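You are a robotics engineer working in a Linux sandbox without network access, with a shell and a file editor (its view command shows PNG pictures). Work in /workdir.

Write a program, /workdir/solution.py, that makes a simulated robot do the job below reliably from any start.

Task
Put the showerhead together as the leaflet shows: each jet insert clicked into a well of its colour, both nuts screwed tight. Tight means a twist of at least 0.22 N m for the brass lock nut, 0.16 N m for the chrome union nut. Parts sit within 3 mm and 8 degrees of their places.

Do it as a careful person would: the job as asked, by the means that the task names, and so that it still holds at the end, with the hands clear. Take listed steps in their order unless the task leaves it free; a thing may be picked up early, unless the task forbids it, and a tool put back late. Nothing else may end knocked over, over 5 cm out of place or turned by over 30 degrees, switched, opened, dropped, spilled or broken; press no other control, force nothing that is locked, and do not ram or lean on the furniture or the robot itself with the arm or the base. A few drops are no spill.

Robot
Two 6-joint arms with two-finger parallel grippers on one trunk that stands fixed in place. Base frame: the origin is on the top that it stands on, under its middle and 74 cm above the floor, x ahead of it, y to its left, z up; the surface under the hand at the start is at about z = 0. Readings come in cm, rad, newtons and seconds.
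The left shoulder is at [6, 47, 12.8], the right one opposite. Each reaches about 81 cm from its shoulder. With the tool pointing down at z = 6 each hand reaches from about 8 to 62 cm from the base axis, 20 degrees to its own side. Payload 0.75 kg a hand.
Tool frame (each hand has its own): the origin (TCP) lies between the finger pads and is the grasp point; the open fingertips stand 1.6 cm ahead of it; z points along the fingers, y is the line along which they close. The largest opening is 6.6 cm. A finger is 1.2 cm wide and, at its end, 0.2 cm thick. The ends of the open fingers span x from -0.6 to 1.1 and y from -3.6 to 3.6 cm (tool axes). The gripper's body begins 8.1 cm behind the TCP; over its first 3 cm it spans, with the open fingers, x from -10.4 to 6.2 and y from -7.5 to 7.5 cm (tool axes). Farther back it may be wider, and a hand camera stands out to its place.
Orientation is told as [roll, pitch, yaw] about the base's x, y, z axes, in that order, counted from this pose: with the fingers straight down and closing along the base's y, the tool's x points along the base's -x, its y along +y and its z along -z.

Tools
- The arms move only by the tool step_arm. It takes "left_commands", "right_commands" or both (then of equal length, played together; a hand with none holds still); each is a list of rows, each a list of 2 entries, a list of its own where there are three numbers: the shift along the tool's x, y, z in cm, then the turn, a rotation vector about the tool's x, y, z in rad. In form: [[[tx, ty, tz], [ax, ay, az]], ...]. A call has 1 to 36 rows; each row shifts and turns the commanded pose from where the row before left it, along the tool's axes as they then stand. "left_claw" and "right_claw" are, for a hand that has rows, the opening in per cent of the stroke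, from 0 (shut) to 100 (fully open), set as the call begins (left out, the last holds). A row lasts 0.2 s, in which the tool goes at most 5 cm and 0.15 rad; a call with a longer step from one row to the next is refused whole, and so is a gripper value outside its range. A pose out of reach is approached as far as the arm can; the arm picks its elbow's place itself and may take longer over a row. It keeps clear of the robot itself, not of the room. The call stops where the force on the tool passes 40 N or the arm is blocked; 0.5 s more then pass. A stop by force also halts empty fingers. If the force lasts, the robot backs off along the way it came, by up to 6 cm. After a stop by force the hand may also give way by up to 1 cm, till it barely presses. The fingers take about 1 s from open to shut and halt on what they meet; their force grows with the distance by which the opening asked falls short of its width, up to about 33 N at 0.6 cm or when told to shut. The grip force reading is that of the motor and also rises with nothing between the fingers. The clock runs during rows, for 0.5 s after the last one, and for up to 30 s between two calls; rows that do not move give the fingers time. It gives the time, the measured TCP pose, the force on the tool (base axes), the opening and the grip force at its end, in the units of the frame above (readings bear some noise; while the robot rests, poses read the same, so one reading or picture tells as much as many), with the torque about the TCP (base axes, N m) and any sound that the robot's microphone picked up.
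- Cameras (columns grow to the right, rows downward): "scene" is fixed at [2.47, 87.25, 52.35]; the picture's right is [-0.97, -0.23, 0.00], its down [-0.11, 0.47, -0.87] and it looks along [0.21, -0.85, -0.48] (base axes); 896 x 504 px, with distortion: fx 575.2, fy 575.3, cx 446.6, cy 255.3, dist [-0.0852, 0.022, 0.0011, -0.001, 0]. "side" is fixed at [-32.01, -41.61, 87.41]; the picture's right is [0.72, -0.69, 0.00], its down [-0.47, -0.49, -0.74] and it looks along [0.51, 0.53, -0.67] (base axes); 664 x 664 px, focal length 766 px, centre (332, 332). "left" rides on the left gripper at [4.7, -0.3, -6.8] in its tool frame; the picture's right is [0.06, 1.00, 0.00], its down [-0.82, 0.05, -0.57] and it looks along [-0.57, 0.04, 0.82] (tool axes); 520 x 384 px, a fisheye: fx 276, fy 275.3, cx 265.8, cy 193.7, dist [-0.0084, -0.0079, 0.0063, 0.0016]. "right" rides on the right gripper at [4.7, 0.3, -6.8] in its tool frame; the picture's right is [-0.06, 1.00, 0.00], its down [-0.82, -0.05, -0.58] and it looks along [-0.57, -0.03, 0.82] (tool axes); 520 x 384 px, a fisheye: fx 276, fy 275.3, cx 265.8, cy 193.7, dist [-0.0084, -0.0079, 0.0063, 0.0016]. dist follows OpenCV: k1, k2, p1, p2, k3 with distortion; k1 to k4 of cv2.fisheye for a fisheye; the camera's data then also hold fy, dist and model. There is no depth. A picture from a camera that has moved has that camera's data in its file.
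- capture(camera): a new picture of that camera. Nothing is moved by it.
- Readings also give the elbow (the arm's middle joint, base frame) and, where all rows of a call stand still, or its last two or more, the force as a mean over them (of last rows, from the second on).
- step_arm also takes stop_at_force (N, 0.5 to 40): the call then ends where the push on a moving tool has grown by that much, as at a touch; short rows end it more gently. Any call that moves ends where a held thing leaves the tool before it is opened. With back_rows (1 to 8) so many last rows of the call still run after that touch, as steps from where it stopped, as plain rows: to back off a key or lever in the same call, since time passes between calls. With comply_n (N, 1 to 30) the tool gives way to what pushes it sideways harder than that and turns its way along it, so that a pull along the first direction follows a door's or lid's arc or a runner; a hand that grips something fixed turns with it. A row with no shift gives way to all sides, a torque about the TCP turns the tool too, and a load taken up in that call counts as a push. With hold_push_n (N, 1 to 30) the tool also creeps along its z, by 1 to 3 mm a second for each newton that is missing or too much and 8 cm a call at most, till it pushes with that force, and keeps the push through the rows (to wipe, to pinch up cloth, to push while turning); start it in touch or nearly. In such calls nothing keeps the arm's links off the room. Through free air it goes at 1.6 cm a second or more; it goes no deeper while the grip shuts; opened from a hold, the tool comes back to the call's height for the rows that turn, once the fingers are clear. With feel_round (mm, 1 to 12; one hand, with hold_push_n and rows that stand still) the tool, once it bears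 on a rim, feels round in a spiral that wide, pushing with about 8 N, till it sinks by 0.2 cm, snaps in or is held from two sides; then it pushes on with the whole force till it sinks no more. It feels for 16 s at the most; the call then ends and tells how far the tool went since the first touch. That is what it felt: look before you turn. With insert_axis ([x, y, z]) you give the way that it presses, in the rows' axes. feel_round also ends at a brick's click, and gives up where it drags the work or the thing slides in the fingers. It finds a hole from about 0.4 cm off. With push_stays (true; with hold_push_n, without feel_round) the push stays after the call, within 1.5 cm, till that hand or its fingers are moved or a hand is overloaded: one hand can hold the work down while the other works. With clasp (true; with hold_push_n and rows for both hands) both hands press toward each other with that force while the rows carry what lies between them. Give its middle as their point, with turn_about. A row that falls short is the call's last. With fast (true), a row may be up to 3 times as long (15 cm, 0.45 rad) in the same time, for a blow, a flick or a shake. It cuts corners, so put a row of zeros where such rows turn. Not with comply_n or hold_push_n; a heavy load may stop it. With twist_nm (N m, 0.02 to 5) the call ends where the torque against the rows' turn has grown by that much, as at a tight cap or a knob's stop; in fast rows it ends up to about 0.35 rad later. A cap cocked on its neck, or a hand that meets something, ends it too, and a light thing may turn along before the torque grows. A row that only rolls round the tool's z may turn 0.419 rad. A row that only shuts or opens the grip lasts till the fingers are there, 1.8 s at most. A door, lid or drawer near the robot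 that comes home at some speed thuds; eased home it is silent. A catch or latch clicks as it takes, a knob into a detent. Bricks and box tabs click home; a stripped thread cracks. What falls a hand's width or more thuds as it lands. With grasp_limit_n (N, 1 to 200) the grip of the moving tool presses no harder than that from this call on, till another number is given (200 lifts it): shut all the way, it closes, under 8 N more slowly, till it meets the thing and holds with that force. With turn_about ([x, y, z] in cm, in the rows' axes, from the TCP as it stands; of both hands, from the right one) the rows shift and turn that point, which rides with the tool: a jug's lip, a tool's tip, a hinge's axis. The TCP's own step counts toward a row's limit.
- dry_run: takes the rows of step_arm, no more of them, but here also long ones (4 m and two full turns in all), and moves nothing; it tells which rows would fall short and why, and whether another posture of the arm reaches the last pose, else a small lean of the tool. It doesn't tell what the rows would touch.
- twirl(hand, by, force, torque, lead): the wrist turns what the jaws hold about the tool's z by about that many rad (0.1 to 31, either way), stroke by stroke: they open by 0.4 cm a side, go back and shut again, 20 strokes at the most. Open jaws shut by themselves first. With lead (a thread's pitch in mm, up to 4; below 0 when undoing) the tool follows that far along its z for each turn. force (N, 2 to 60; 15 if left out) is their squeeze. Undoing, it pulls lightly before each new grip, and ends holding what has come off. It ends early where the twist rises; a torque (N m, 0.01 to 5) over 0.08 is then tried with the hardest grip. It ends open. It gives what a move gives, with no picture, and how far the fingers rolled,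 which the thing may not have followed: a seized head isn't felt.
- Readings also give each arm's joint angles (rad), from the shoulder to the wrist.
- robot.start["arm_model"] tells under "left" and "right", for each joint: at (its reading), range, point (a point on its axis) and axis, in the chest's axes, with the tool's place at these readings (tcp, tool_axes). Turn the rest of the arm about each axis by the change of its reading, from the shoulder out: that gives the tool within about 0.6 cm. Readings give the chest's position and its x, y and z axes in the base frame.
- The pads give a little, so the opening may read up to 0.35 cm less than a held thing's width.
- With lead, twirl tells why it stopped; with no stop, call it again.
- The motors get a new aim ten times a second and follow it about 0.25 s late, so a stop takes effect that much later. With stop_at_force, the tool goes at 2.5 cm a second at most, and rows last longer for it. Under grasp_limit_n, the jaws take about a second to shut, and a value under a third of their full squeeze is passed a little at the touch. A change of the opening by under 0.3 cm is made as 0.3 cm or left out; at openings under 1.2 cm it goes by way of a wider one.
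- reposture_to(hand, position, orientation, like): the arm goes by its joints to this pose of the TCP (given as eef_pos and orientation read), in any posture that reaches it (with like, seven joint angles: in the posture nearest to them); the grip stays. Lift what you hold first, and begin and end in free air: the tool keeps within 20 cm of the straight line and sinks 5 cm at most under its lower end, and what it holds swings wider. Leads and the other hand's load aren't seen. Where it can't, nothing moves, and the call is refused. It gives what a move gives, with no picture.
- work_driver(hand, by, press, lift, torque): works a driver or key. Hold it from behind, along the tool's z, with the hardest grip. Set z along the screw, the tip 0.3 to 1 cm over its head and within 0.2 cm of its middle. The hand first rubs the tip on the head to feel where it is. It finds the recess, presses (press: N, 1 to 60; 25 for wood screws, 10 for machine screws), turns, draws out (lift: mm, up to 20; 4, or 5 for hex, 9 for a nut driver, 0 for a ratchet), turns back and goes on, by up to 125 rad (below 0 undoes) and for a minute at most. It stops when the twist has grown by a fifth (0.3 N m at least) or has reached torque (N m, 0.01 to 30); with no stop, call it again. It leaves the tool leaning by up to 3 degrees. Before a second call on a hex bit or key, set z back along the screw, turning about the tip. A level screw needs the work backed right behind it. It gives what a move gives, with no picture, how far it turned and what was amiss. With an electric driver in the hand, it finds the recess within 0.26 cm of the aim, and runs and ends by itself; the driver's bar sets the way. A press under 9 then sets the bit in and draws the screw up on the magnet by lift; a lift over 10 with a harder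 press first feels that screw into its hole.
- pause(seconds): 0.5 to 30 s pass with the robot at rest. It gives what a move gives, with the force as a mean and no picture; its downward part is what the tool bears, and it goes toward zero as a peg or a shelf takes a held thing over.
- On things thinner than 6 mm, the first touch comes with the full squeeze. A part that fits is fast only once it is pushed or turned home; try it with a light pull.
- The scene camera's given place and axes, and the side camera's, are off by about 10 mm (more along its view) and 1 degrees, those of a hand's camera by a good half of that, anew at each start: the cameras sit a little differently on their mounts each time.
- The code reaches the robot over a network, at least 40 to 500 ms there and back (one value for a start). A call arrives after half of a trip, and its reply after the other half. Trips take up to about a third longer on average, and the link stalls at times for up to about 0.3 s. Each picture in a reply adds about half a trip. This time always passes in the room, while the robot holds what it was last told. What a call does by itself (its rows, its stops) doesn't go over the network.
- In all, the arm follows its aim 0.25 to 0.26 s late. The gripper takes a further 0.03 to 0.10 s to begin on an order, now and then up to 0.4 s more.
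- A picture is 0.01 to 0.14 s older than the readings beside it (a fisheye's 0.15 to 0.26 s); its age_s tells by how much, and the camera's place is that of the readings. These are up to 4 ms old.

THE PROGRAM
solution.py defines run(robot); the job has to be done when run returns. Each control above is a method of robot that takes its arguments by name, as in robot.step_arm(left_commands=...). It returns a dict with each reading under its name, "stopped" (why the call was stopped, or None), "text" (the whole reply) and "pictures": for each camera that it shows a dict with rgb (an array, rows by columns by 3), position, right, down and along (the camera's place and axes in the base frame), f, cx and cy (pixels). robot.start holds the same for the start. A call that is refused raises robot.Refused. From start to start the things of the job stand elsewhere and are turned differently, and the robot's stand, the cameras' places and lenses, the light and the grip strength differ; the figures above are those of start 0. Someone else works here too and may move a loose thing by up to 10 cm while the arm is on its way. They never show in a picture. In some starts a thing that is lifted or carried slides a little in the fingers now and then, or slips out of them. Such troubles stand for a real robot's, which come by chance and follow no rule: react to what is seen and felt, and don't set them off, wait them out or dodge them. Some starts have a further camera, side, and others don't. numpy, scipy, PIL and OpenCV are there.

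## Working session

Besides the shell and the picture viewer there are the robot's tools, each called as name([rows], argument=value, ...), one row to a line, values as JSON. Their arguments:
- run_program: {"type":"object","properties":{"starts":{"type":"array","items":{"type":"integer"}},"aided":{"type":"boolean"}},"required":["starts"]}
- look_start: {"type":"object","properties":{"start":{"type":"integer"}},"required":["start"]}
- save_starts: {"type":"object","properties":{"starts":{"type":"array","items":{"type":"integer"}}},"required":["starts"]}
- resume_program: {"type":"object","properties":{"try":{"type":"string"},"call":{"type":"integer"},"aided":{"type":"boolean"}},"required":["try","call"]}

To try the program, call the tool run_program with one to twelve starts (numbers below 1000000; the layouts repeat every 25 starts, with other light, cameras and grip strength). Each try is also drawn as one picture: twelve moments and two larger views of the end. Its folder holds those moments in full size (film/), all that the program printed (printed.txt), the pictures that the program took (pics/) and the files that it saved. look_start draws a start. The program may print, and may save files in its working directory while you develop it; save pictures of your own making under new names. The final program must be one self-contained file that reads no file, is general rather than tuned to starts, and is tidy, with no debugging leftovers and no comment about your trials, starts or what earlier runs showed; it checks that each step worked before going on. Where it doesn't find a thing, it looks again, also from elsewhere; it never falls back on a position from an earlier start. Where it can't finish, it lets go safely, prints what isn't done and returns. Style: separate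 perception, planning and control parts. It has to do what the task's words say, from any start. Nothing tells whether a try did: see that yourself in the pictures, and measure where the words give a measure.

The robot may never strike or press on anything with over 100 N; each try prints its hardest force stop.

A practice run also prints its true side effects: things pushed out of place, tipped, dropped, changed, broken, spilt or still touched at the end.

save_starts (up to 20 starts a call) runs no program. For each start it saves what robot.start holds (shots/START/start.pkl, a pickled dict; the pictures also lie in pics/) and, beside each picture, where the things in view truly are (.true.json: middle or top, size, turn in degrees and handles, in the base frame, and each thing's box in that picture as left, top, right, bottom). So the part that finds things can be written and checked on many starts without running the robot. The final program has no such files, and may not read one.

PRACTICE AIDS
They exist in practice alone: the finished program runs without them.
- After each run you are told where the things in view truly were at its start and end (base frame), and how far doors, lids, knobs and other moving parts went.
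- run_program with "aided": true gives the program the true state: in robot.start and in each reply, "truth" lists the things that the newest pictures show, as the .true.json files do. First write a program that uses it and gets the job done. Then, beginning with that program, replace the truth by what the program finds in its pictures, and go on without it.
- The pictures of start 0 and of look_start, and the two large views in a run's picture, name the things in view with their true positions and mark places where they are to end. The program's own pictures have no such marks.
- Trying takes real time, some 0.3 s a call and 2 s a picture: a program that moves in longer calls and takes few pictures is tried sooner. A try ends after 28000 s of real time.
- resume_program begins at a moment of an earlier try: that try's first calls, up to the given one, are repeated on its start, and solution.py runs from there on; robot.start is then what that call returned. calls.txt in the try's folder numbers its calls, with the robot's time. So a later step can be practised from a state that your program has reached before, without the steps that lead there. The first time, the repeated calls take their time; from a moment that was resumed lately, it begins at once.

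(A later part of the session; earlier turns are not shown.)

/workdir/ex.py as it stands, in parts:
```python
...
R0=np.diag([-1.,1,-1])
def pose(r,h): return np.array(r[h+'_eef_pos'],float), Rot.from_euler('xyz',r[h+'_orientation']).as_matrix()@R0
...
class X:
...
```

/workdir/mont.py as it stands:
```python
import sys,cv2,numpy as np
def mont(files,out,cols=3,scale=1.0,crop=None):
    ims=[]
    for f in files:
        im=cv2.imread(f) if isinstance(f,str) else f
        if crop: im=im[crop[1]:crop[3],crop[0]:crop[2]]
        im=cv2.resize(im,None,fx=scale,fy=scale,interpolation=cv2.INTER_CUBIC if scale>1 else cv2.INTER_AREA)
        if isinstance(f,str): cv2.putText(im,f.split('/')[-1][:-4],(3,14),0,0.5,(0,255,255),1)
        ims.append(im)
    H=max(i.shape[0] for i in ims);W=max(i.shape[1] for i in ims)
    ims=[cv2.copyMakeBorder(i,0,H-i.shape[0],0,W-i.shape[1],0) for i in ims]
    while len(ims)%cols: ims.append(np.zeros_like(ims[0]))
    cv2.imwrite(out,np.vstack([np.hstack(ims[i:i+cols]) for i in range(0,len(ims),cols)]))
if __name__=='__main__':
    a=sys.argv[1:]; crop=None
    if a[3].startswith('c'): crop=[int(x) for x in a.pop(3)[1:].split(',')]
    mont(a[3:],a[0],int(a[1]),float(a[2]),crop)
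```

run_program(starts=[13,4,7], aided=true)

```text
start 13: the program ran to its end; ended at 92 s after 56 calls; force stops 0; side effects: none; picture: runs/005_start13/film.png
truly, at the start (base frame, cm): spreader disc middle [39.0, 32.5, 1.8], turned -90.0 degrees; back shell middle [39.2, -11.5, 3.3], turned -90.0 degrees; rubber washer middle [41.5, 22.5, 2.1], turned -90.0 degrees; red strainer middle [25.1, 35.9, 1.6], turned -102.0 degrees; brass swivel middle [27.7, 40.9, 3.1], turned 100.0 degrees; orange jet insert middle [11.8, -9.6, 1.0], turned 16.0 degrees; green jet insert middle [21.5, -19.0, 1.9], turned 47.0 degrees; orange jet insert middle [18.4, -6.2, 1.4], turned 171.0 degrees; green jet insert middle [17.2, 10.6, 1.2], turned 92.0 degrees; orange jet insert middle [30.4, -23.9, 1.2], turned -178.0 degrees; green jet insert middle [22.0, 14.8, 1.9], turned -91.0 degrees; brass lock nut middle [19.6, 28.1, 2.2], turned 71.0 degrees; chrome union nut middle [17.8, 34.3, 2.1], turned 108.0 degrees; face plate middle [33.1, 10.0, 4.6], turned -90.0 degrees; blue work board middle [33.0, 10.0, 1.1], turned -90.0 degrees; orange t-shirt middle [35.6, 61.8, 3.2], its own corners (two of the hem, then the upper outer ends) [[36.0, 53.9, 0.1], [35.2, 61.1, 0.1], [45.4, 66.7, 0.1], [27.9, 56.3, 0.1]], the middle of its top edge [37.9, 70.2, 0.5], 20% lying open
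truly, at the end (base frame, cm): spreader disc middle [39.0, 32.5, 1.8], turned -90.0 degrees; back shell middle [39.2, -11.5, 3.3], turned -90.0 degrees; rubber washer middle [41.5, 22.5, 2.1], turned -90.0 degrees; red strainer middle [25.1, 35.9, 1.6], turned -102.0 degrees; brass swivel middle [27.7, 40.9, 3.1], turned 100.0 degrees; orange jet insert middle [11.8, -9.6, 1.0], turned 16.0 degrees; green jet insert middle [21.5, -19.0, 1.9], turned 47.0 degrees; orange jet insert middle [18.4, -6.2, 1.4], turned 171.0 degrees; green jet insert middle [17.2, 10.6, 1.2], turned 92.0 degrees; orange jet insert middle [30.4, -23.9, 1.2], turned -178.0 degrees; green jet insert middle [22.0, 14.8, 1.9], turned -91.0 degrees; brass lock nut middle [19.6, 28.1, 2.2], turned 71.0 degrees; chrome union nut middle [17.8, 34.3, 2.1], turned 108.0 degrees; face plate middle [33.1, 10.0, 4.6], turned -90.0 degrees; orange t-shirt middle [35.6, 61.8, 3.2], its own corners (two of the hem, then the upper outer ends) [[36.0, 53.9, 0.1], [35.2, 61.1, 0.1], [45.4, 66.7, 0.1], [27.9, 56.3, 0.1]], the middle of its top edge [37.9, 70.2, 0.5], 20% lying open; blue work board middle [33.0, 10.0, 1.1], turned -90.0 degrees
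.7 [1.5, -2.1, -0.3] 6.59 0.1
left [33. 12. 12.] err [-0.12  0.08 -0.04] [ 0.4  -0.23 -0.13] None 15.8 [-1.5, 2.3, -0.1] 6.59 0.2
left [33. 12. 12.] err [-0.1   0.06 -0.04] [ 0.39 -0.2   0.08] None 19.0 [-0.7, 1.3, 1.1] 6.59 0.0
left [33. 12. 12.] err [ 0.05 -0.1  -0.04] [ 0.35 -0.38 -0.22] None 23.5 [-3.5, 3.4, -0.6] 6.59 0.2
left [30. 14. 12.] err [ 0.13  0.02 -0.51] [0.99 0.31 0.14] None 26.5 [1.0, -2.3, -0.6] 6.59 0.0
left [33. 10. 12.] err [ 0.07  0.35 -0.04] [ 0.4  -0.16  0.02] None 29.2 [-1.1, 2.6, -1.0] 6.59 0.1
left [33. 10. 12.] err [ 0.14  0.02 -0.76] [1.34 0.36 0.19] None 32.0 [2.2, -2.5, -0.4] 6.59 0.2
left [30. 10. 12.] err [ 0.13  0.17 -0.05] [ 0.51 -0.3   0.08] None 35.8 [-2.1, 2.5, -0.3] 6.59 0.0
left [32.  8. 12.] err [-0.06 -0.04 -0.13] [ 0.58 -0.27 -0.23] None 38.9 [-1.2, 2.8, -0.8] 6.59 0.0
left [33. 22. 14.] err [ 0.05 -0.28 -0.62] [0.98 0.53 0.21] None 43.9 [2.3, -2.0, 0.6] 6.59 0.0
left [33. 18. 25.] err [ 0.07 -0.02 -0.09] [ 0.13 -0.29  0.14] None 46.6 [-2.4, 3.5, -1.9] 6.59 0.0
left [30. 40. 25.] err [ 0.3  -0.22 -0.02] [-0.23  0.11  0.  ] None 50.0 [2.6, -1.2, 1.2] 6.59 0.0
right [30. -5. 22.] err [-0.07 -0.02 -0.22] [-0.8  -0.29  0.28] None 53.4 [-1.5, -3.0, -1.5] 6.59 0.1
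right [33. 10. 20.] err [ -2.13 -10.91   1.1 ] [ -0.66 -15.13   0.26] None 55.5 [-1.9, -2.8, -1.9] 6.59 0.0
right [31. 10. 12.] err [ -0.15 -11.1   -0.25] [ -1.92 -14.1    0.32] None 58.0 [2.1, 4.7, 0.7] 6.59 0.1
right [31.  8. 12.] err [ -0.16 -10.85  -0.2 ] [ -1.74 -14.36  -0.23] None 61.0 [1.4, 3.4, 0.2] 6.59 0.1
right [33.  8. 12.] err [ -0.25 -11.01   1.19] [ -0.61 -15.01  -0.2 ] None 64.0 [-1.1, -2.5, -0.3] 6.59 0.0
right [33.  8. 12.] err [ -0.22 -11.02   1.24] [ -0.97 -14.79   0.16] None 67.3 [-0.8, -3.7, 0.0] 6.59 0.1
right [33.  8. 12.] err [ -0.22 -11.04   1.21] [ -0.76 -15.06   0.23] None 71.9 [-1.1, -1.5, 0.3] 6.59 0.1
right [30.  6. 12.] err [  0.07 -10.95  -0.25] [ -1.87 -14.54   0.15] None 75.0 [1.3, 2.7, -0.5] 6.59 0.0
right [33. 10. 12.] err [  0.08 -11.29   1.22] [ -1.1  -15.2   -0.12] None 77.7 [-2.1, -2.7, -0.3] 6.59 0.1
right [33. 10. 12.] err [ -0.17 -11.01   1.18] [ -0.77 -14.59   0.36] None 80.6 [-1.1, -4.4, -0.6] 6.59 0.0
right [30. 10. 12.] err [  0.03 -10.86  -0.56] [ -2.29 -14.5    0.33] None 84.4 [1.8, 3.9, 0.6] 6.59 0.0
right [33. -2. 14.] err [ -0.53 -10.9    0.69] [ -1.47 -14.59   0.  ] None 88.3 [0.6, 2.5, 0.5] 6.59 0.1
right [33.  2. 25.] err [ -3.57 -11.05   0.89] [ -0.59 -15.17   0.37] None 91.1 [-1.1, -1.3, -1.5] 6.59 0.0

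start 4: the program ran to its end; ended at 72 s after 56 calls; force stops 0; side effects: none; picture: runs/005_start4/film.png
truly, at the start (base frame, cm): spreader disc middle [39.4, 38.2, 1.8], turned -112.0 degrees; back shell middle [39.2, -11.5, 3.3], turned -90.0 degrees; rubber washer middle [41.5, 22.5, 2.1], turned -90.0 degrees; red strainer middle [26.4, 29.5, 1.6], turned -112.0 degrees; brass swivel middle [13.3, 35.8, 1.1], turned -82.0 degrees; orange jet insert middle [8.0, 4.8, 1.0], turned -172.0 degrees; green jet insert middle [30.9, -22.2, 1.3], turned -115.0 degrees; orange jet insert middle [18.3, -9.2, 1.3], turned 147.0 degrees; green jet insert middle [28.4, -12.0, 1.9], turned 89.0 degrees; orange jet insert middle [27.0, -4.3, 1.9], turned -114.0 degrees; green jet insert middle [25.3, -15.8, 1.9], turned -90.0 degrees; brass lock nut middle [20.0, 29.7, 2.2], turned -130.0 degrees; chrome union nut middle [12.7, 26.3, 1.6], turned -106.0 degrees; orange t-shirt middle [35.6, 61.8, 3.2], its own corners (two of the hem, then the upper outer ends) [[36.0, 53.9, 0.1], [35.2, 61.1, 0.1], [45.4, 66.7, 0.1], [27.9, 56.3, 0.1]], the middle of its top edge [37.9, 70.2, 0.5], 20% lying open; face plate middle [33.1, 10.0, 4.6], turned -90.0 degrees; blue work board middle [33.0, 10.0, 1.1], turned -90.0 degrees
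truly, at the end (base frame, cm): spreader disc middle [39.4, 38.2, 1.8], turned -112.0 degrees; back shell middle [39.2, -11.5, 3.3], turned -90.0 degrees; rubber washer middle [41.5, 22.5, 2.1], turned -90.0 degrees; red strainer middle [26.4, 29.5, 1.6], turned -112.0 degrees; brass swivel middle [13.3, 35.8, 1.1], turned -82.0 degrees; orange jet insert middle [8.0, 4.8, 1.0], turned -172.0 degrees; green jet insert middle [30.9, -22.2, 1.3], turned -115.0 degrees; orange jet insert middle [18.3, -9.2, 1.3], turned 147.0 degrees; green jet insert middle [28.4, -12.0, 1.9], turned 89.0 degrees; orange jet insert middle [27.0, -4.3, 1.9], turned -114.0 degrees; green jet insert middle [25.3, -15.8, 1.9], turned -90.0 degrees; brass lock nut middle [20.0, 29.7, 2.2], turned -130.0 degrees; chrome union nut middle [12.7, 26.3, 1.6], turned -106.0 degrees; face plate middle [33.1, 10.0, 4.6], turned -90.0 degrees; orange t-shirt middle [35.6, 61.8, 3.2], its own corners (two of the hem, then the upper outer ends) [[36.0, 53.9, 0.1], [35.2, 61.1, 0.1], [45.4, 66.7, 0.1], [27.9, 56.3, 0.1]], the middle of its top edge [37.9, 70.2, 0.5], 20% lying open; blue work board middle [33.0, 10.0, 1.1], turned -90.0 degrees
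0.82] [1.17 0.37 0.3 ] None 10.4 [1.5, -1.7, -0.2] 6.6 0.0
left [33. 12. 12.] err [-0.05  0.1  -0.05] [ 0.52 -0.11  0.1 ] None 12.7 [-1.5, 2.1, -0.5] 6.6 0.0
left [33. 12. 12.] err [-0.02  0.09 -0.04] [ 0.48 -0.12  0.43] None 15.2 [-2.3, 1.3, 0.1] 6.6 0.0
left [33. 12. 12.] err [0.15 0.08 0.02] [ 0.33 -0.04 -0.21] None 18.9 [-2.7, 2.9, -0.3] 6.6 0.0
left [30. 14. 12.] err [ 0.13  0.   -0.49] [1.   0.46 0.04] None 21.2 [1.4, -0.9, 0.3] 6.6 0.1
left [33. 10. 12.] err [-0.04  0.17 -0.14] [0.28 0.04 0.08] None 23.1 [-1.8, 3.7, -0.3] 6.6 0.1
left [33. 10. 12.] err [ 0.19 -0.07 -0.62] [ 1.02  0.12 -0.1 ] None 25.3 [2.7, -1.9, 0.4] 6.6 0.1
left [30. 10. 12.] err [ 0.    0.15 -0.22] [ 0.45 -0.2   0.14] None 28.4 [-1.0, 2.9, -0.9] 6.6 0.1
left [32.  8. 12.] err [-0.16  0.12 -0.03] [ 0.33 -0.33 -0.57] None 30.7 [-2.5, 2.8, -0.9] 6.6 0.0
left [33. 22. 14.] err [ 0.09 -0.3  -0.52] [0.85 0.42 0.21] None 35.0 [2.7, -2.4, 0.3] 6.6 0.1
left [33. 18. 25.] err [ 0.24  0.07 -0.08] [ 0.39 -0.57  0.2 ] None 36.9 [-4.1, 2.7, -1.5] 6.6 0.1
left [30. 40. 25.] err [ 0.17 -0.13  0.06] [-0.11  0.11  0.11] None 39.6 [1.7, -0.5, 1.9] 6.6 0.1
right [30. -5. 22.] err [-0.11  0.02 -0.61] [-0.8  -0.29  0.11] None 42.6 [-1.6, -2.9, -2.2] 6.6 0.1
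right [33. 10. 20.] err [ -2.15 -10.78   0.61] [ -1.4  -14.61   0.32] None 44.2 [-1.7, -1.8, -0.7] 6.6 0.2
right [31. 10. 12.] err [ -0.09 -10.74  -0.17] [ -1.7  -14.1    0.29] None 46.1 [2.3, 4.6, 0.6] 6.6 0.0
right [31.  8. 12.] err [ -0.08 -10.74  -0.33] [ -1.93 -14.04   0.33] None 48.4 [1.6, 4.4, 0.0] 6.6 0.1
right [33.  8. 12.] err [ -0.35 -10.94   1.13] [ -1.04 -14.61   0.03] None 50.7 [-1.2, -3.5, -1.1] 6.6 0.1
right [33.  8. 12.] err [ -0.26 -10.9    1.08] [ -0.95 -14.51   0.12] None 53.2 [-1.3, -3.1, -0.3] 6.6 0.1
right [33.  8. 12.] err [  0.02 -10.59   0.24] [  0.06 -14.81   4.25] None 56.8 [0.2, 0.6, -1.1] 6.6 0.1
right [30.  6. 12.] err [  0.05 -11.11  -0.38] [ -1.11 -14.19   3.7 ] None 59.2 [0.6, 3.9, -0.3] 6.6 0.1
right [33. 10. 12.] err [ -0.25 -11.2    1.11] [ -0.54 -14.7    3.43] None 61.1 [-2.6, -2.7, -1.9] 6.6 0.0
right [33. 10. 12.] err [ -0.61 -11.11   1.03] [ -0.37 -14.22   4.29] None 63.2 [-0.9, -4.3, -1.4] 6.6 0.1
right [30. 10. 12.] err [ -0.17 -11.16  -0.73] [ -1.42 -13.99   4.12] None 66.5 [3.6, 4.3, 0.7] 6.6 0.0
right [33. -2. 14.] err [  0.12 -10.96   0.48] [ -0.99 -13.98   3.79] None 69.6 [1.9, 2.1, 0.7] 6.6 0.0
right [33.  2. 25.] err [ -2.92 -11.43   0.78] [  0.12 -14.92   3.91] None 71.5 [-2.0, -4.7, -2.5] 6.6 0.1

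start 7: the program ran to its end; ended at 70 s after 56 calls; force stops 0; side effects: none; picture: runs/005_start7/film.png
truly, at the start (base frame, cm): spreader disc middle [42.1, 40.7, 1.8], turned 6.0 degrees; back shell middle [39.2, -11.5, 3.3], turned -90.0 degrees; rubber washer middle [41.5, 22.5, 2.1], turned -90.0 degrees; red strainer middle [11.0, 20.3, 0.7], turned 66.0 degrees; brass swivel middle [13.7, 23.8, 1.1], turned -92.0 degrees; orange jet insert middle [11.9, 5.2, 1.0], turned 84.0 degrees; green jet insert middle [22.3, 11.4, 1.9], turned 80.0 degrees; orange jet insert middle [15.7, -6.8, 1.0], turned 135.0 degrees; green jet insert middle [21.4, -19.0, 1.9], turned 91.0 degrees; orange jet insert middle [16.9, -14.5, 1.2], turned -91.0 degrees; green jet insert middle [26.5, -1.7, 1.9], turned 42.0 degrees; brass lock nut middle [20.7, 45.8, 1.3], turned 141.0 degrees; chrome union nut middle [20.8, 35.4, 2.5], turned -29.0 degrees; orange t-shirt middle [35.6, 61.8, 3.2], its own corners (two of the hem, then the upper outer ends) [[36.0, 53.9, 0.1], [35.2, 61.1, 0.1], [45.4, 66.7, 0.1], [27.9, 56.3, 0.1]], the middle of its top edge [37.9, 70.2, 0.5], 20% lying open; face plate middle [33.1, 10.0, 4.6], turned -90.0 degrees; blue work board middle [33.0, 10.0, 1.1], turned -90.0 degrees
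truly, at the end (base frame, cm): spreader disc middle [42.1, 40.7, 1.8], turned 6.0 degrees; back shell middle [39.2, -11.5, 3.3], turned -90.0 degrees; rubber washer middle [41.5, 22.5, 2.1], turned -90.0 degrees; red strainer middle [11.0, 20.3, 0.7], turned 66.0 degrees; brass swivel middle [13.7, 23.8, 1.1], turned -92.0 degrees; orange jet insert middle [11.9, 5.2, 1.0], turned 84.0 degrees; green jet insert middle [22.3, 11.4, 1.9], turned 80.0 degrees; orange jet insert middle [15.7, -6.8, 1.0], turned 135.0 degrees; green jet insert middle [21.4, -19.0, 1.9], turned 91.0 degrees; orange jet insert middle [16.9, -14.5, 1.2], turned -91.0 degrees; green jet insert middle [26.5, -1.7, 1.9], turned 42.0 degrees; brass lock nut middle [20.7, 45.8, 1.3], turned 141.0 degrees; chrome union nut middle [20.8, 35.4, 2.5], turned -29.0 degrees; face plate middle [33.1, 10.0, 4.6], turned -90.0 degrees; orange t-shirt middle [35.6, 61.8, 3.2], its own corners (two of the hem, then the upper outer ends) [[36.0, 53.9, 0.1], [35.2, 61.1, 0.1], [45.4, 66.7, 0.1], [27.9, 56.3, 0.1]], the middle of its top edge [37.9, 70.2, 0.5], 20% lying open; blue work board middle [33.0, 10.0, 1.1], turned -90.0 degrees
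 -2.2, -0.2] 6.61 0.0
left [33. 12. 12.] err [-0.1   0.11 -0.05] [ 0.29 -0.34 -0.18] None 12.6 [-1.9, 2.1, 0.0] 6.61 0.0
left [33. 12. 12.] err [-0.06  0.09 -0.08] [ 0.49  0.04 -0.2 ] None 15.1 [-1.1, 1.2, 0.3] 6.61 0.0
left [33. 12. 12.] err [ 0.    0.06 -0.08] [ 0.63 -0.25 -0.56] None 18.7 [-2.8, 2.7, -0.3] 6.61 0.2
left [30. 14. 12.] err [ 0.21  0.   -0.55] [ 1.12  0.43 -0.03] None 20.9 [2.3, -2.4, 0.0] 6.61 0.1
left [33. 10. 12.] err [-0.04  0.2  -0.04] [ 0.36 -0.04  0.08] None 22.7 [-1.5, 3.5, -0.5] 6.61 0.1
left [33. 10. 12.] err [ 0.25  0.   -0.85] [ 1.26  0.44 -0.21] None 24.8 [1.5, -2.1, 0.3] 6.61 0.0
left [30. 10. 12.] err [-0.09  0.14 -0.14] [ 0.39 -0.1   0.02] None 27.8 [-1.4, 2.9, -0.3] 6.61 0.0
left [32.  8. 12.] err [-0.19  0.15 -0.1 ] [ 0.25 -0.19 -0.52] None 30.1 [-2.0, 2.4, -0.5] 6.61 0.0
left [33. 22. 14.] err [ 0.07 -0.23 -0.43] [ 0.8   0.3  -0.02] None 34.3 [2.5, -2.4, 0.2] 6.61 0.1
left [33. 18. 25.] err [ 0.06 -0.03 -0.2 ] [ 0.22 -0.15 -0.03] None 36.2 [-3.3, 1.9, -1.8] 6.61 0.0
left [30. 40. 25.] err [-0.07 -0.21 -0.17] [-0.11  0.46  0.  ] None 38.8 [1.7, -0.8, 0.4] 6.61 0.1
right [30. -5. 22.] err [-0.02 -0.16 -0.21] [-0.92 -0.4   0.11] None 41.9 [-1.7, -3.2, -1.3] 6.61 0.0
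right [33. 10. 20.] err [ -2.18 -10.83   1.15] [ -0.79 -15.02   0.17] None 43.2 [-1.6, -1.8, -0.8] 6.61 0.0
right [31. 10. 12.] err [ -0.02 -10.82  -0.36] [ -2.04 -13.99   0.31] None 44.9 [1.4, 3.9, 1.3] 6.61 0.0
right [31.  8. 12.] err [ -0.1  -10.7   -0.16] [ -1.9  -14.32   0.12] None 47.2 [2.8, 4.8, -0.4] 6.61 0.0
right [33.  8. 12.] err [ -0.21 -10.86   1.36] [ -0.81 -14.9    0.  ] None 49.5 [-1.3, -3.1, -1.1] 6.61 0.0
right [33.  8. 12.] err [ -0.21 -10.84   1.29] [ -0.93 -14.7   -0.14] None 52.0 [-0.2, 0.1, -0.7] 6.61 0.2
right [33.  8. 12.] err [ -0.14 -10.86   1.35] [  0.09 -14.93   6.64] None 55.4 [-0.2, -1.2, 0.3] 6.61 0.2
right [30.  6. 12.] err [  0.28 -11.27  -0.17] [ -0.68 -14.47   5.78] None 57.7 [1.0, 3.5, -0.1] 6.61 0.1
right [33. 10. 12.] err [ -0.42 -11.13   1.32] [  0.11 -15.06   6.  ] None 59.5 [-2.2, -3.2, -0.5] 6.61 0.0
right [33. 10. 12.] err [ -0.48 -10.95   1.27] [  0.21 -14.57   6.46] None 61.6 [-1.5, -3.7, -0.4] 6.61 0.1
right [30. 10. 12.] err [ -0.36 -11.22  -0.61] [ -1.17 -14.45   6.5 ] None 64.7 [1.4, 3.9, 0.3] 6.61 0.1
right [33. -2. 14.] err [  0.37 -10.67   0.67] [ -0.45 -14.18   6.26] None 67.8 [1.2, 3.9, -0.3] 6.61 0.1
right [33.  2. 25.] err [ -2.97 -11.22   0.92] [  0.43 -14.92   6.3 ] None 69.6 [-1.6, -3.3, -2.3] 6.61 0.0
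```

```bash
ls /workdir/runs
```

```text
003_start13
004_start0
005_start13
005_start4
005_start7
```

```bash
cd /workdir
cat > geo.py <<'EOF'
import numpy as np, cv2, pickle
from scipy.spatial.transform import Rotation as Rot
from ex import pose,Rz,R0
def fk(m,q,chest):
    R=np.eye(3);t=np.zeros(3)
    for a,p,ax,v in zip(m['at'],m['point'],m['axis'],q):
        ax=np.array(ax,float)
        if not ax.any(): continue
        Rj=Rot.from_rotvec(ax/np.linalg.norm(ax)*(v-a)).as_matrix(); p=np.array(p)
        t=t+R@(p-Rj@p); R=R@Rj
    return R@np.array(m['tcp'])+t+chest, R@np.array(m['tool_axes']).T
def camR(p):
    R=np.array([p['right'],p['down'],p['along']]).T
    u,_,v=np.linalg.svd(R); return u@v
def proj(p,X):
    r=np.hypot(X[...,0],X[...,1])+1e-12; th=np.arctan2(r,X[...,2]); k=p['dist']; t2=th*th
    td=th*(1+t2*(k[0]+t2*(k[1]+t2*(k[2]+t2*k[3]))))/r
    return np.stack([p['f']*X[...,0]*td+p['cx'],p['fy']*X[...,1]*td+p['cy']],-1)
def ray(p,uv):
    uv=np.asarray(uv,float);x=(uv[...,0]-p['cx'])/p['f'];y=(uv[...,1]-p['cy'])/p['fy'];td=np.hypot(x,y)+1e-12;th=td.copy();k=p['dist']
    for _ in range(5):
        t2=th*th; th=td/(1+t2*(k[0]+t2*(k[1]+t2*(k[2]+t2*k[3]))))
    s=np.sin(th)/td
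    return np.stack([x*s,y*s,np.cos(th)],-1)
EOF
python3 - <<'EOF'
from geo import *
np.set_printoptions(precision=3,suppress=True,linewidth=150)
for s in (13,4):
    d=pickle.load(open(f'runs/005_start{s}/log.pkl','rb'))
    for e in d['log'][::4]:
        h=e['h'];p,R=pose(e['r'],h);pf,Rf=fk(d['start']['arm_model'][h],e['r'][h+'_joint angles'],np.array([0,0,12.8]))
        pc=e['pic']; 
        print(h,pf-p,np.degrees(Rot.from_matrix(Rf@R.T).as_rotvec()),R.T@(pc['position']-p),np.degrees(Rot.from_matrix(R.T@camR(pc)).as_rotvec()))
EOF
P=runs/005_start13/pics; python3 mont.py v/a.png 4 0.9 $(ls $P/*_left.png | sed -n 2,13p)
```

```text
left [ 0.015 -0.001  0.054] [-0.111 -0.052 -0.014] [ 4.553 -0.312 -6.87 ] [-28.19  -26.557  83.54 ]
left [-0.015 -0.     0.035] [-0.058  0.044  0.006] [ 4.678 -0.143 -6.838] [-28.105 -26.356  83.619]
left [ 0.027 -0.013  0.007] [-0.026  0.057  0.045] [ 4.56  -0.229 -6.845] [-28.124 -26.374  83.629]
left [-0.001  0.007 -0.01 ] [-0.056  0.066  0.084] [ 4.618 -0.199 -6.874] [-28.204 -26.493  83.608]
right [-0.05   0.023  0.013] [-0.009 -0.005  0.15 ] [ 4.684  0.213 -6.838] [-26.997 -28.598  90.162]
right [-0.015  0.019 -0.054] [-0.028 -0.039  0.025] [ 4.744  0.236 -6.881] [-27.044 -28.732  90.188]
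right [-0.014 -0.026  0.002] [-0.024  0.03   0.032] [ 4.662  0.241 -6.814] [-27.057 -28.501  90.159]
left [-0.029  0.006  0.046] [-0.047 -0.079  0.041] [ 4.781 -0.353 -6.863] [-28.061 -26.479  83.565]
left [-0.008  0.03   0.007] [-0.076 -0.006  0.063] [ 4.633 -0.368 -6.849] [-28.176 -26.52   83.602]
left [0.05  0.026 0.026] [-0.014 -0.043  0.073] [ 4.71  -0.37  -6.891] [-28.092 -26.47   83.536]
left [ 0.019 -0.027 -0.033] [-0.035  0.052 -0.032] [ 4.674 -0.383 -6.848] [-28.055 -26.563  83.571]
right [-0.002 -0.023  0.013] [-0.069  0.033  0.017] [ 4.794  0.228 -6.73 ] [-26.633 -28.663  90.06 ]
right [ 0.07  -0.027 -0.021] [0.003 0.079 0.007] [ 4.639  0.411 -6.332] [-25.493 -27.71   90.501]
right [ 0.026  0.012 -0.002] [ 0.002 -0.037  0.014] [ 4.773  0.276 -6.823] [-26.847 -28.633  90.128]
```

View /workdir/v/a.png

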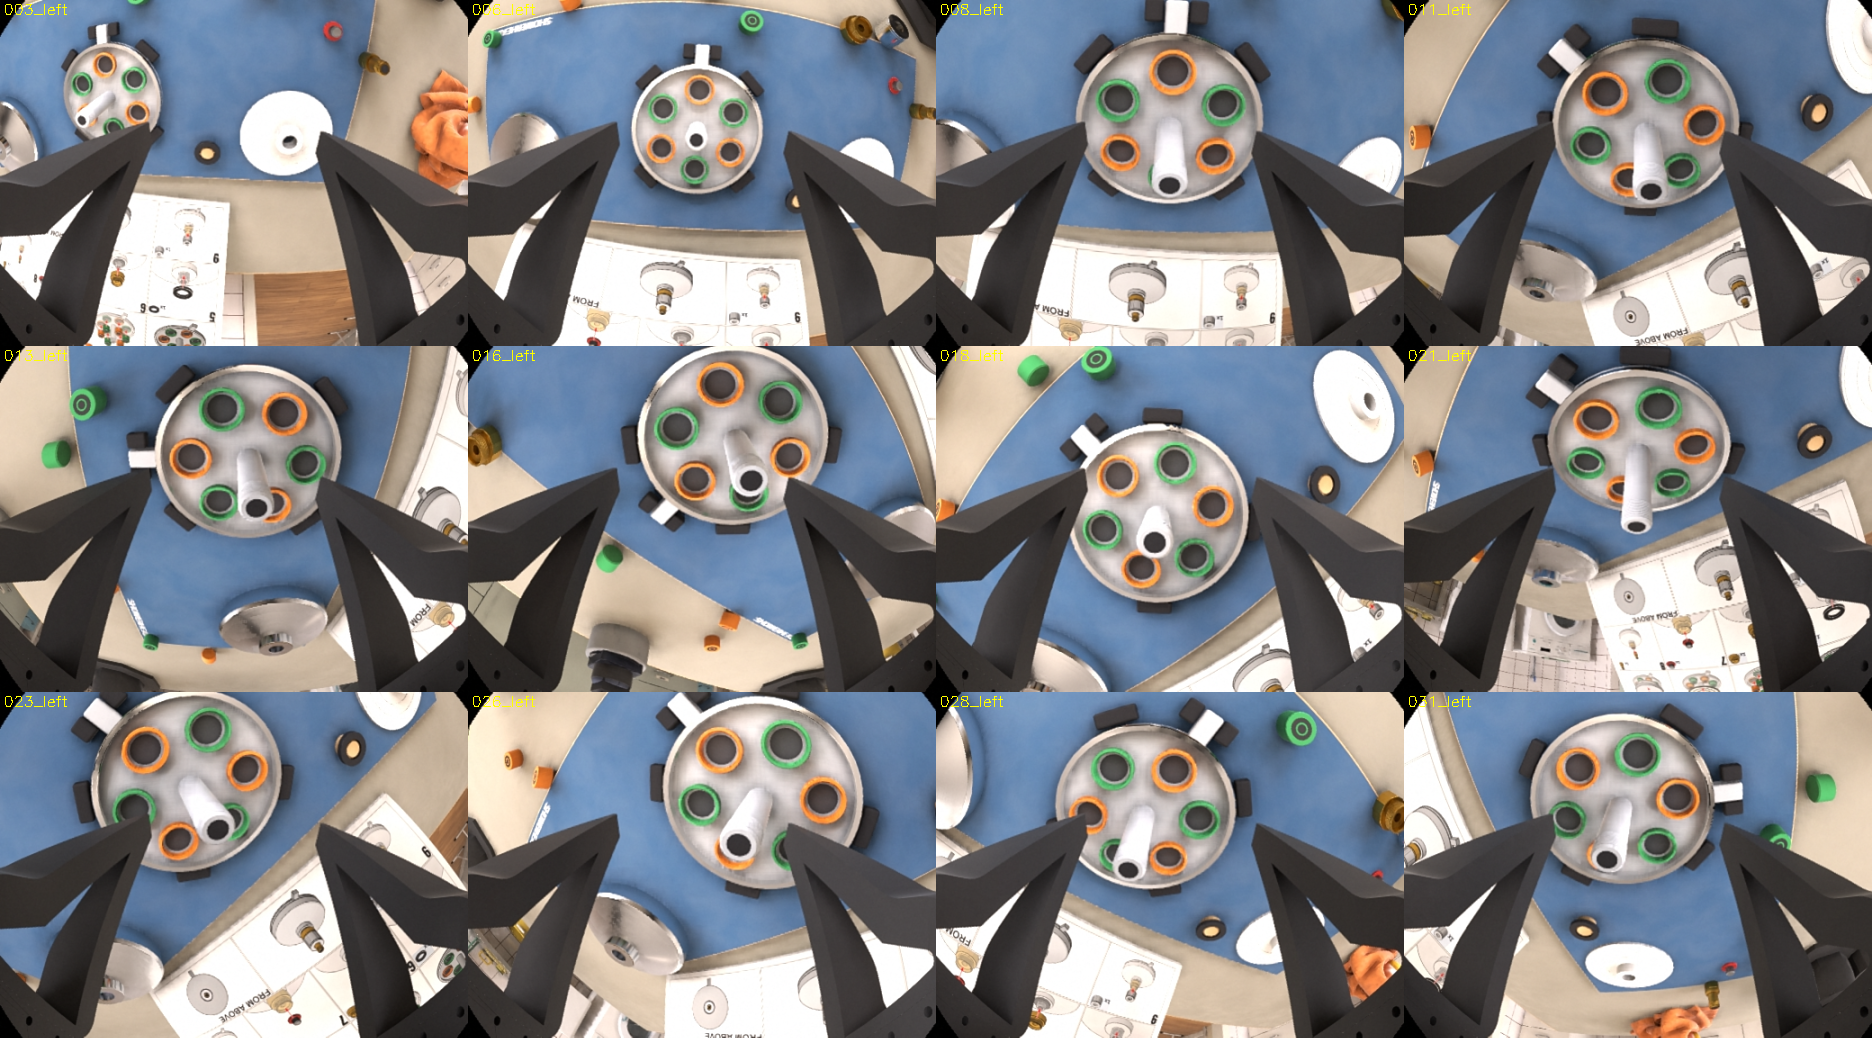

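```bash
cd /workdir; P=runs/005_start13/pics; python3 mont.py v/a.png 2 3 c140,0,420,260 $P/008_left.png $P/021_left.png
```

```text
(no output)
```

View /workdir/v/a.png

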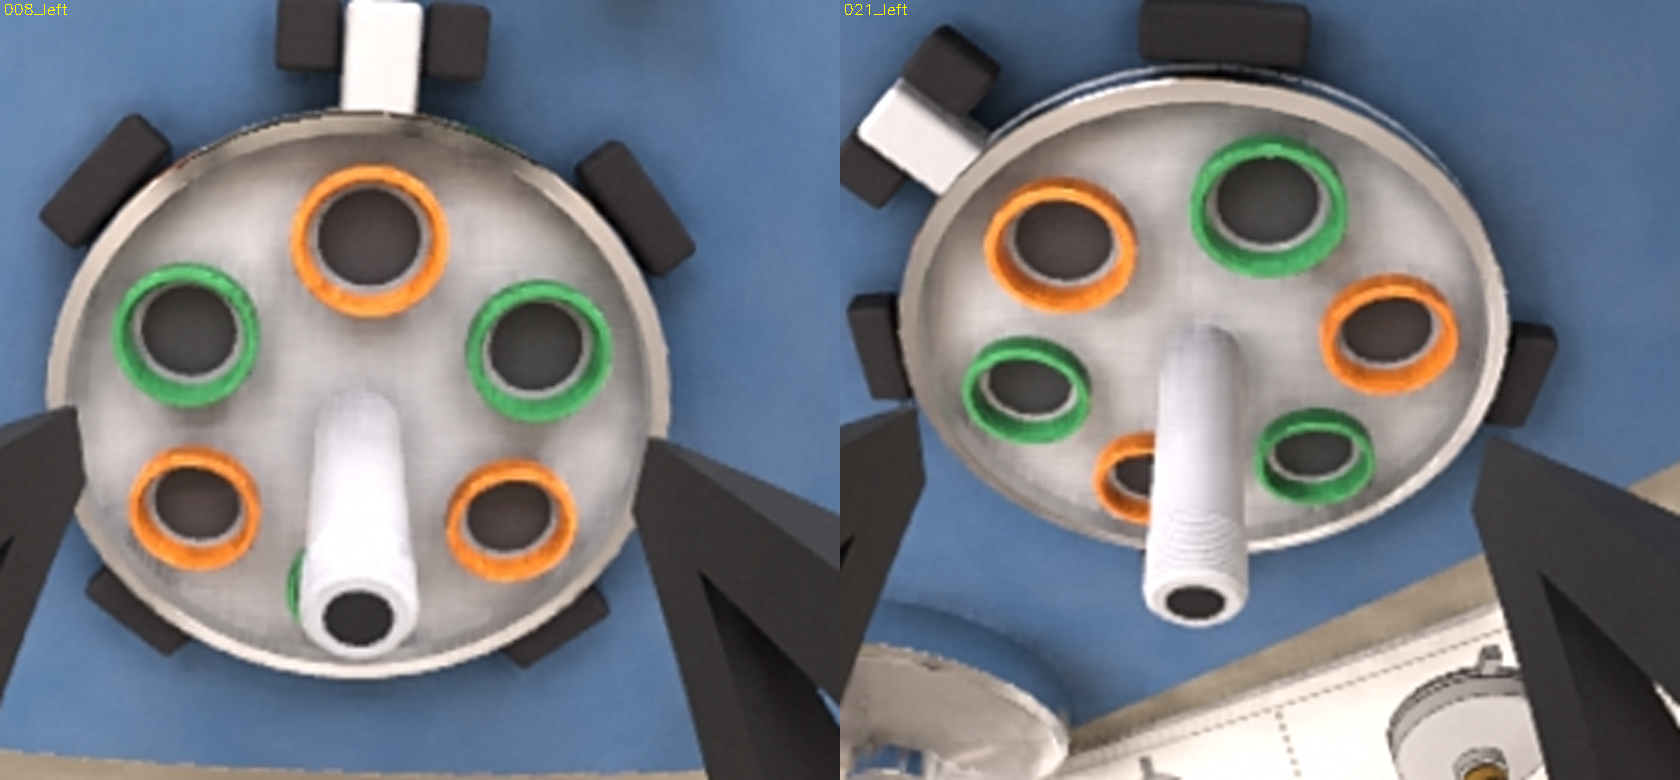

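```bash
cd /workdir; python3 mont.py v/a.png 5 0.72 c0,0,520,250 $(for i in $(seq 0 24); do echo shots/$i/pics/000_left.png; done)
```

```text
(no output)
```

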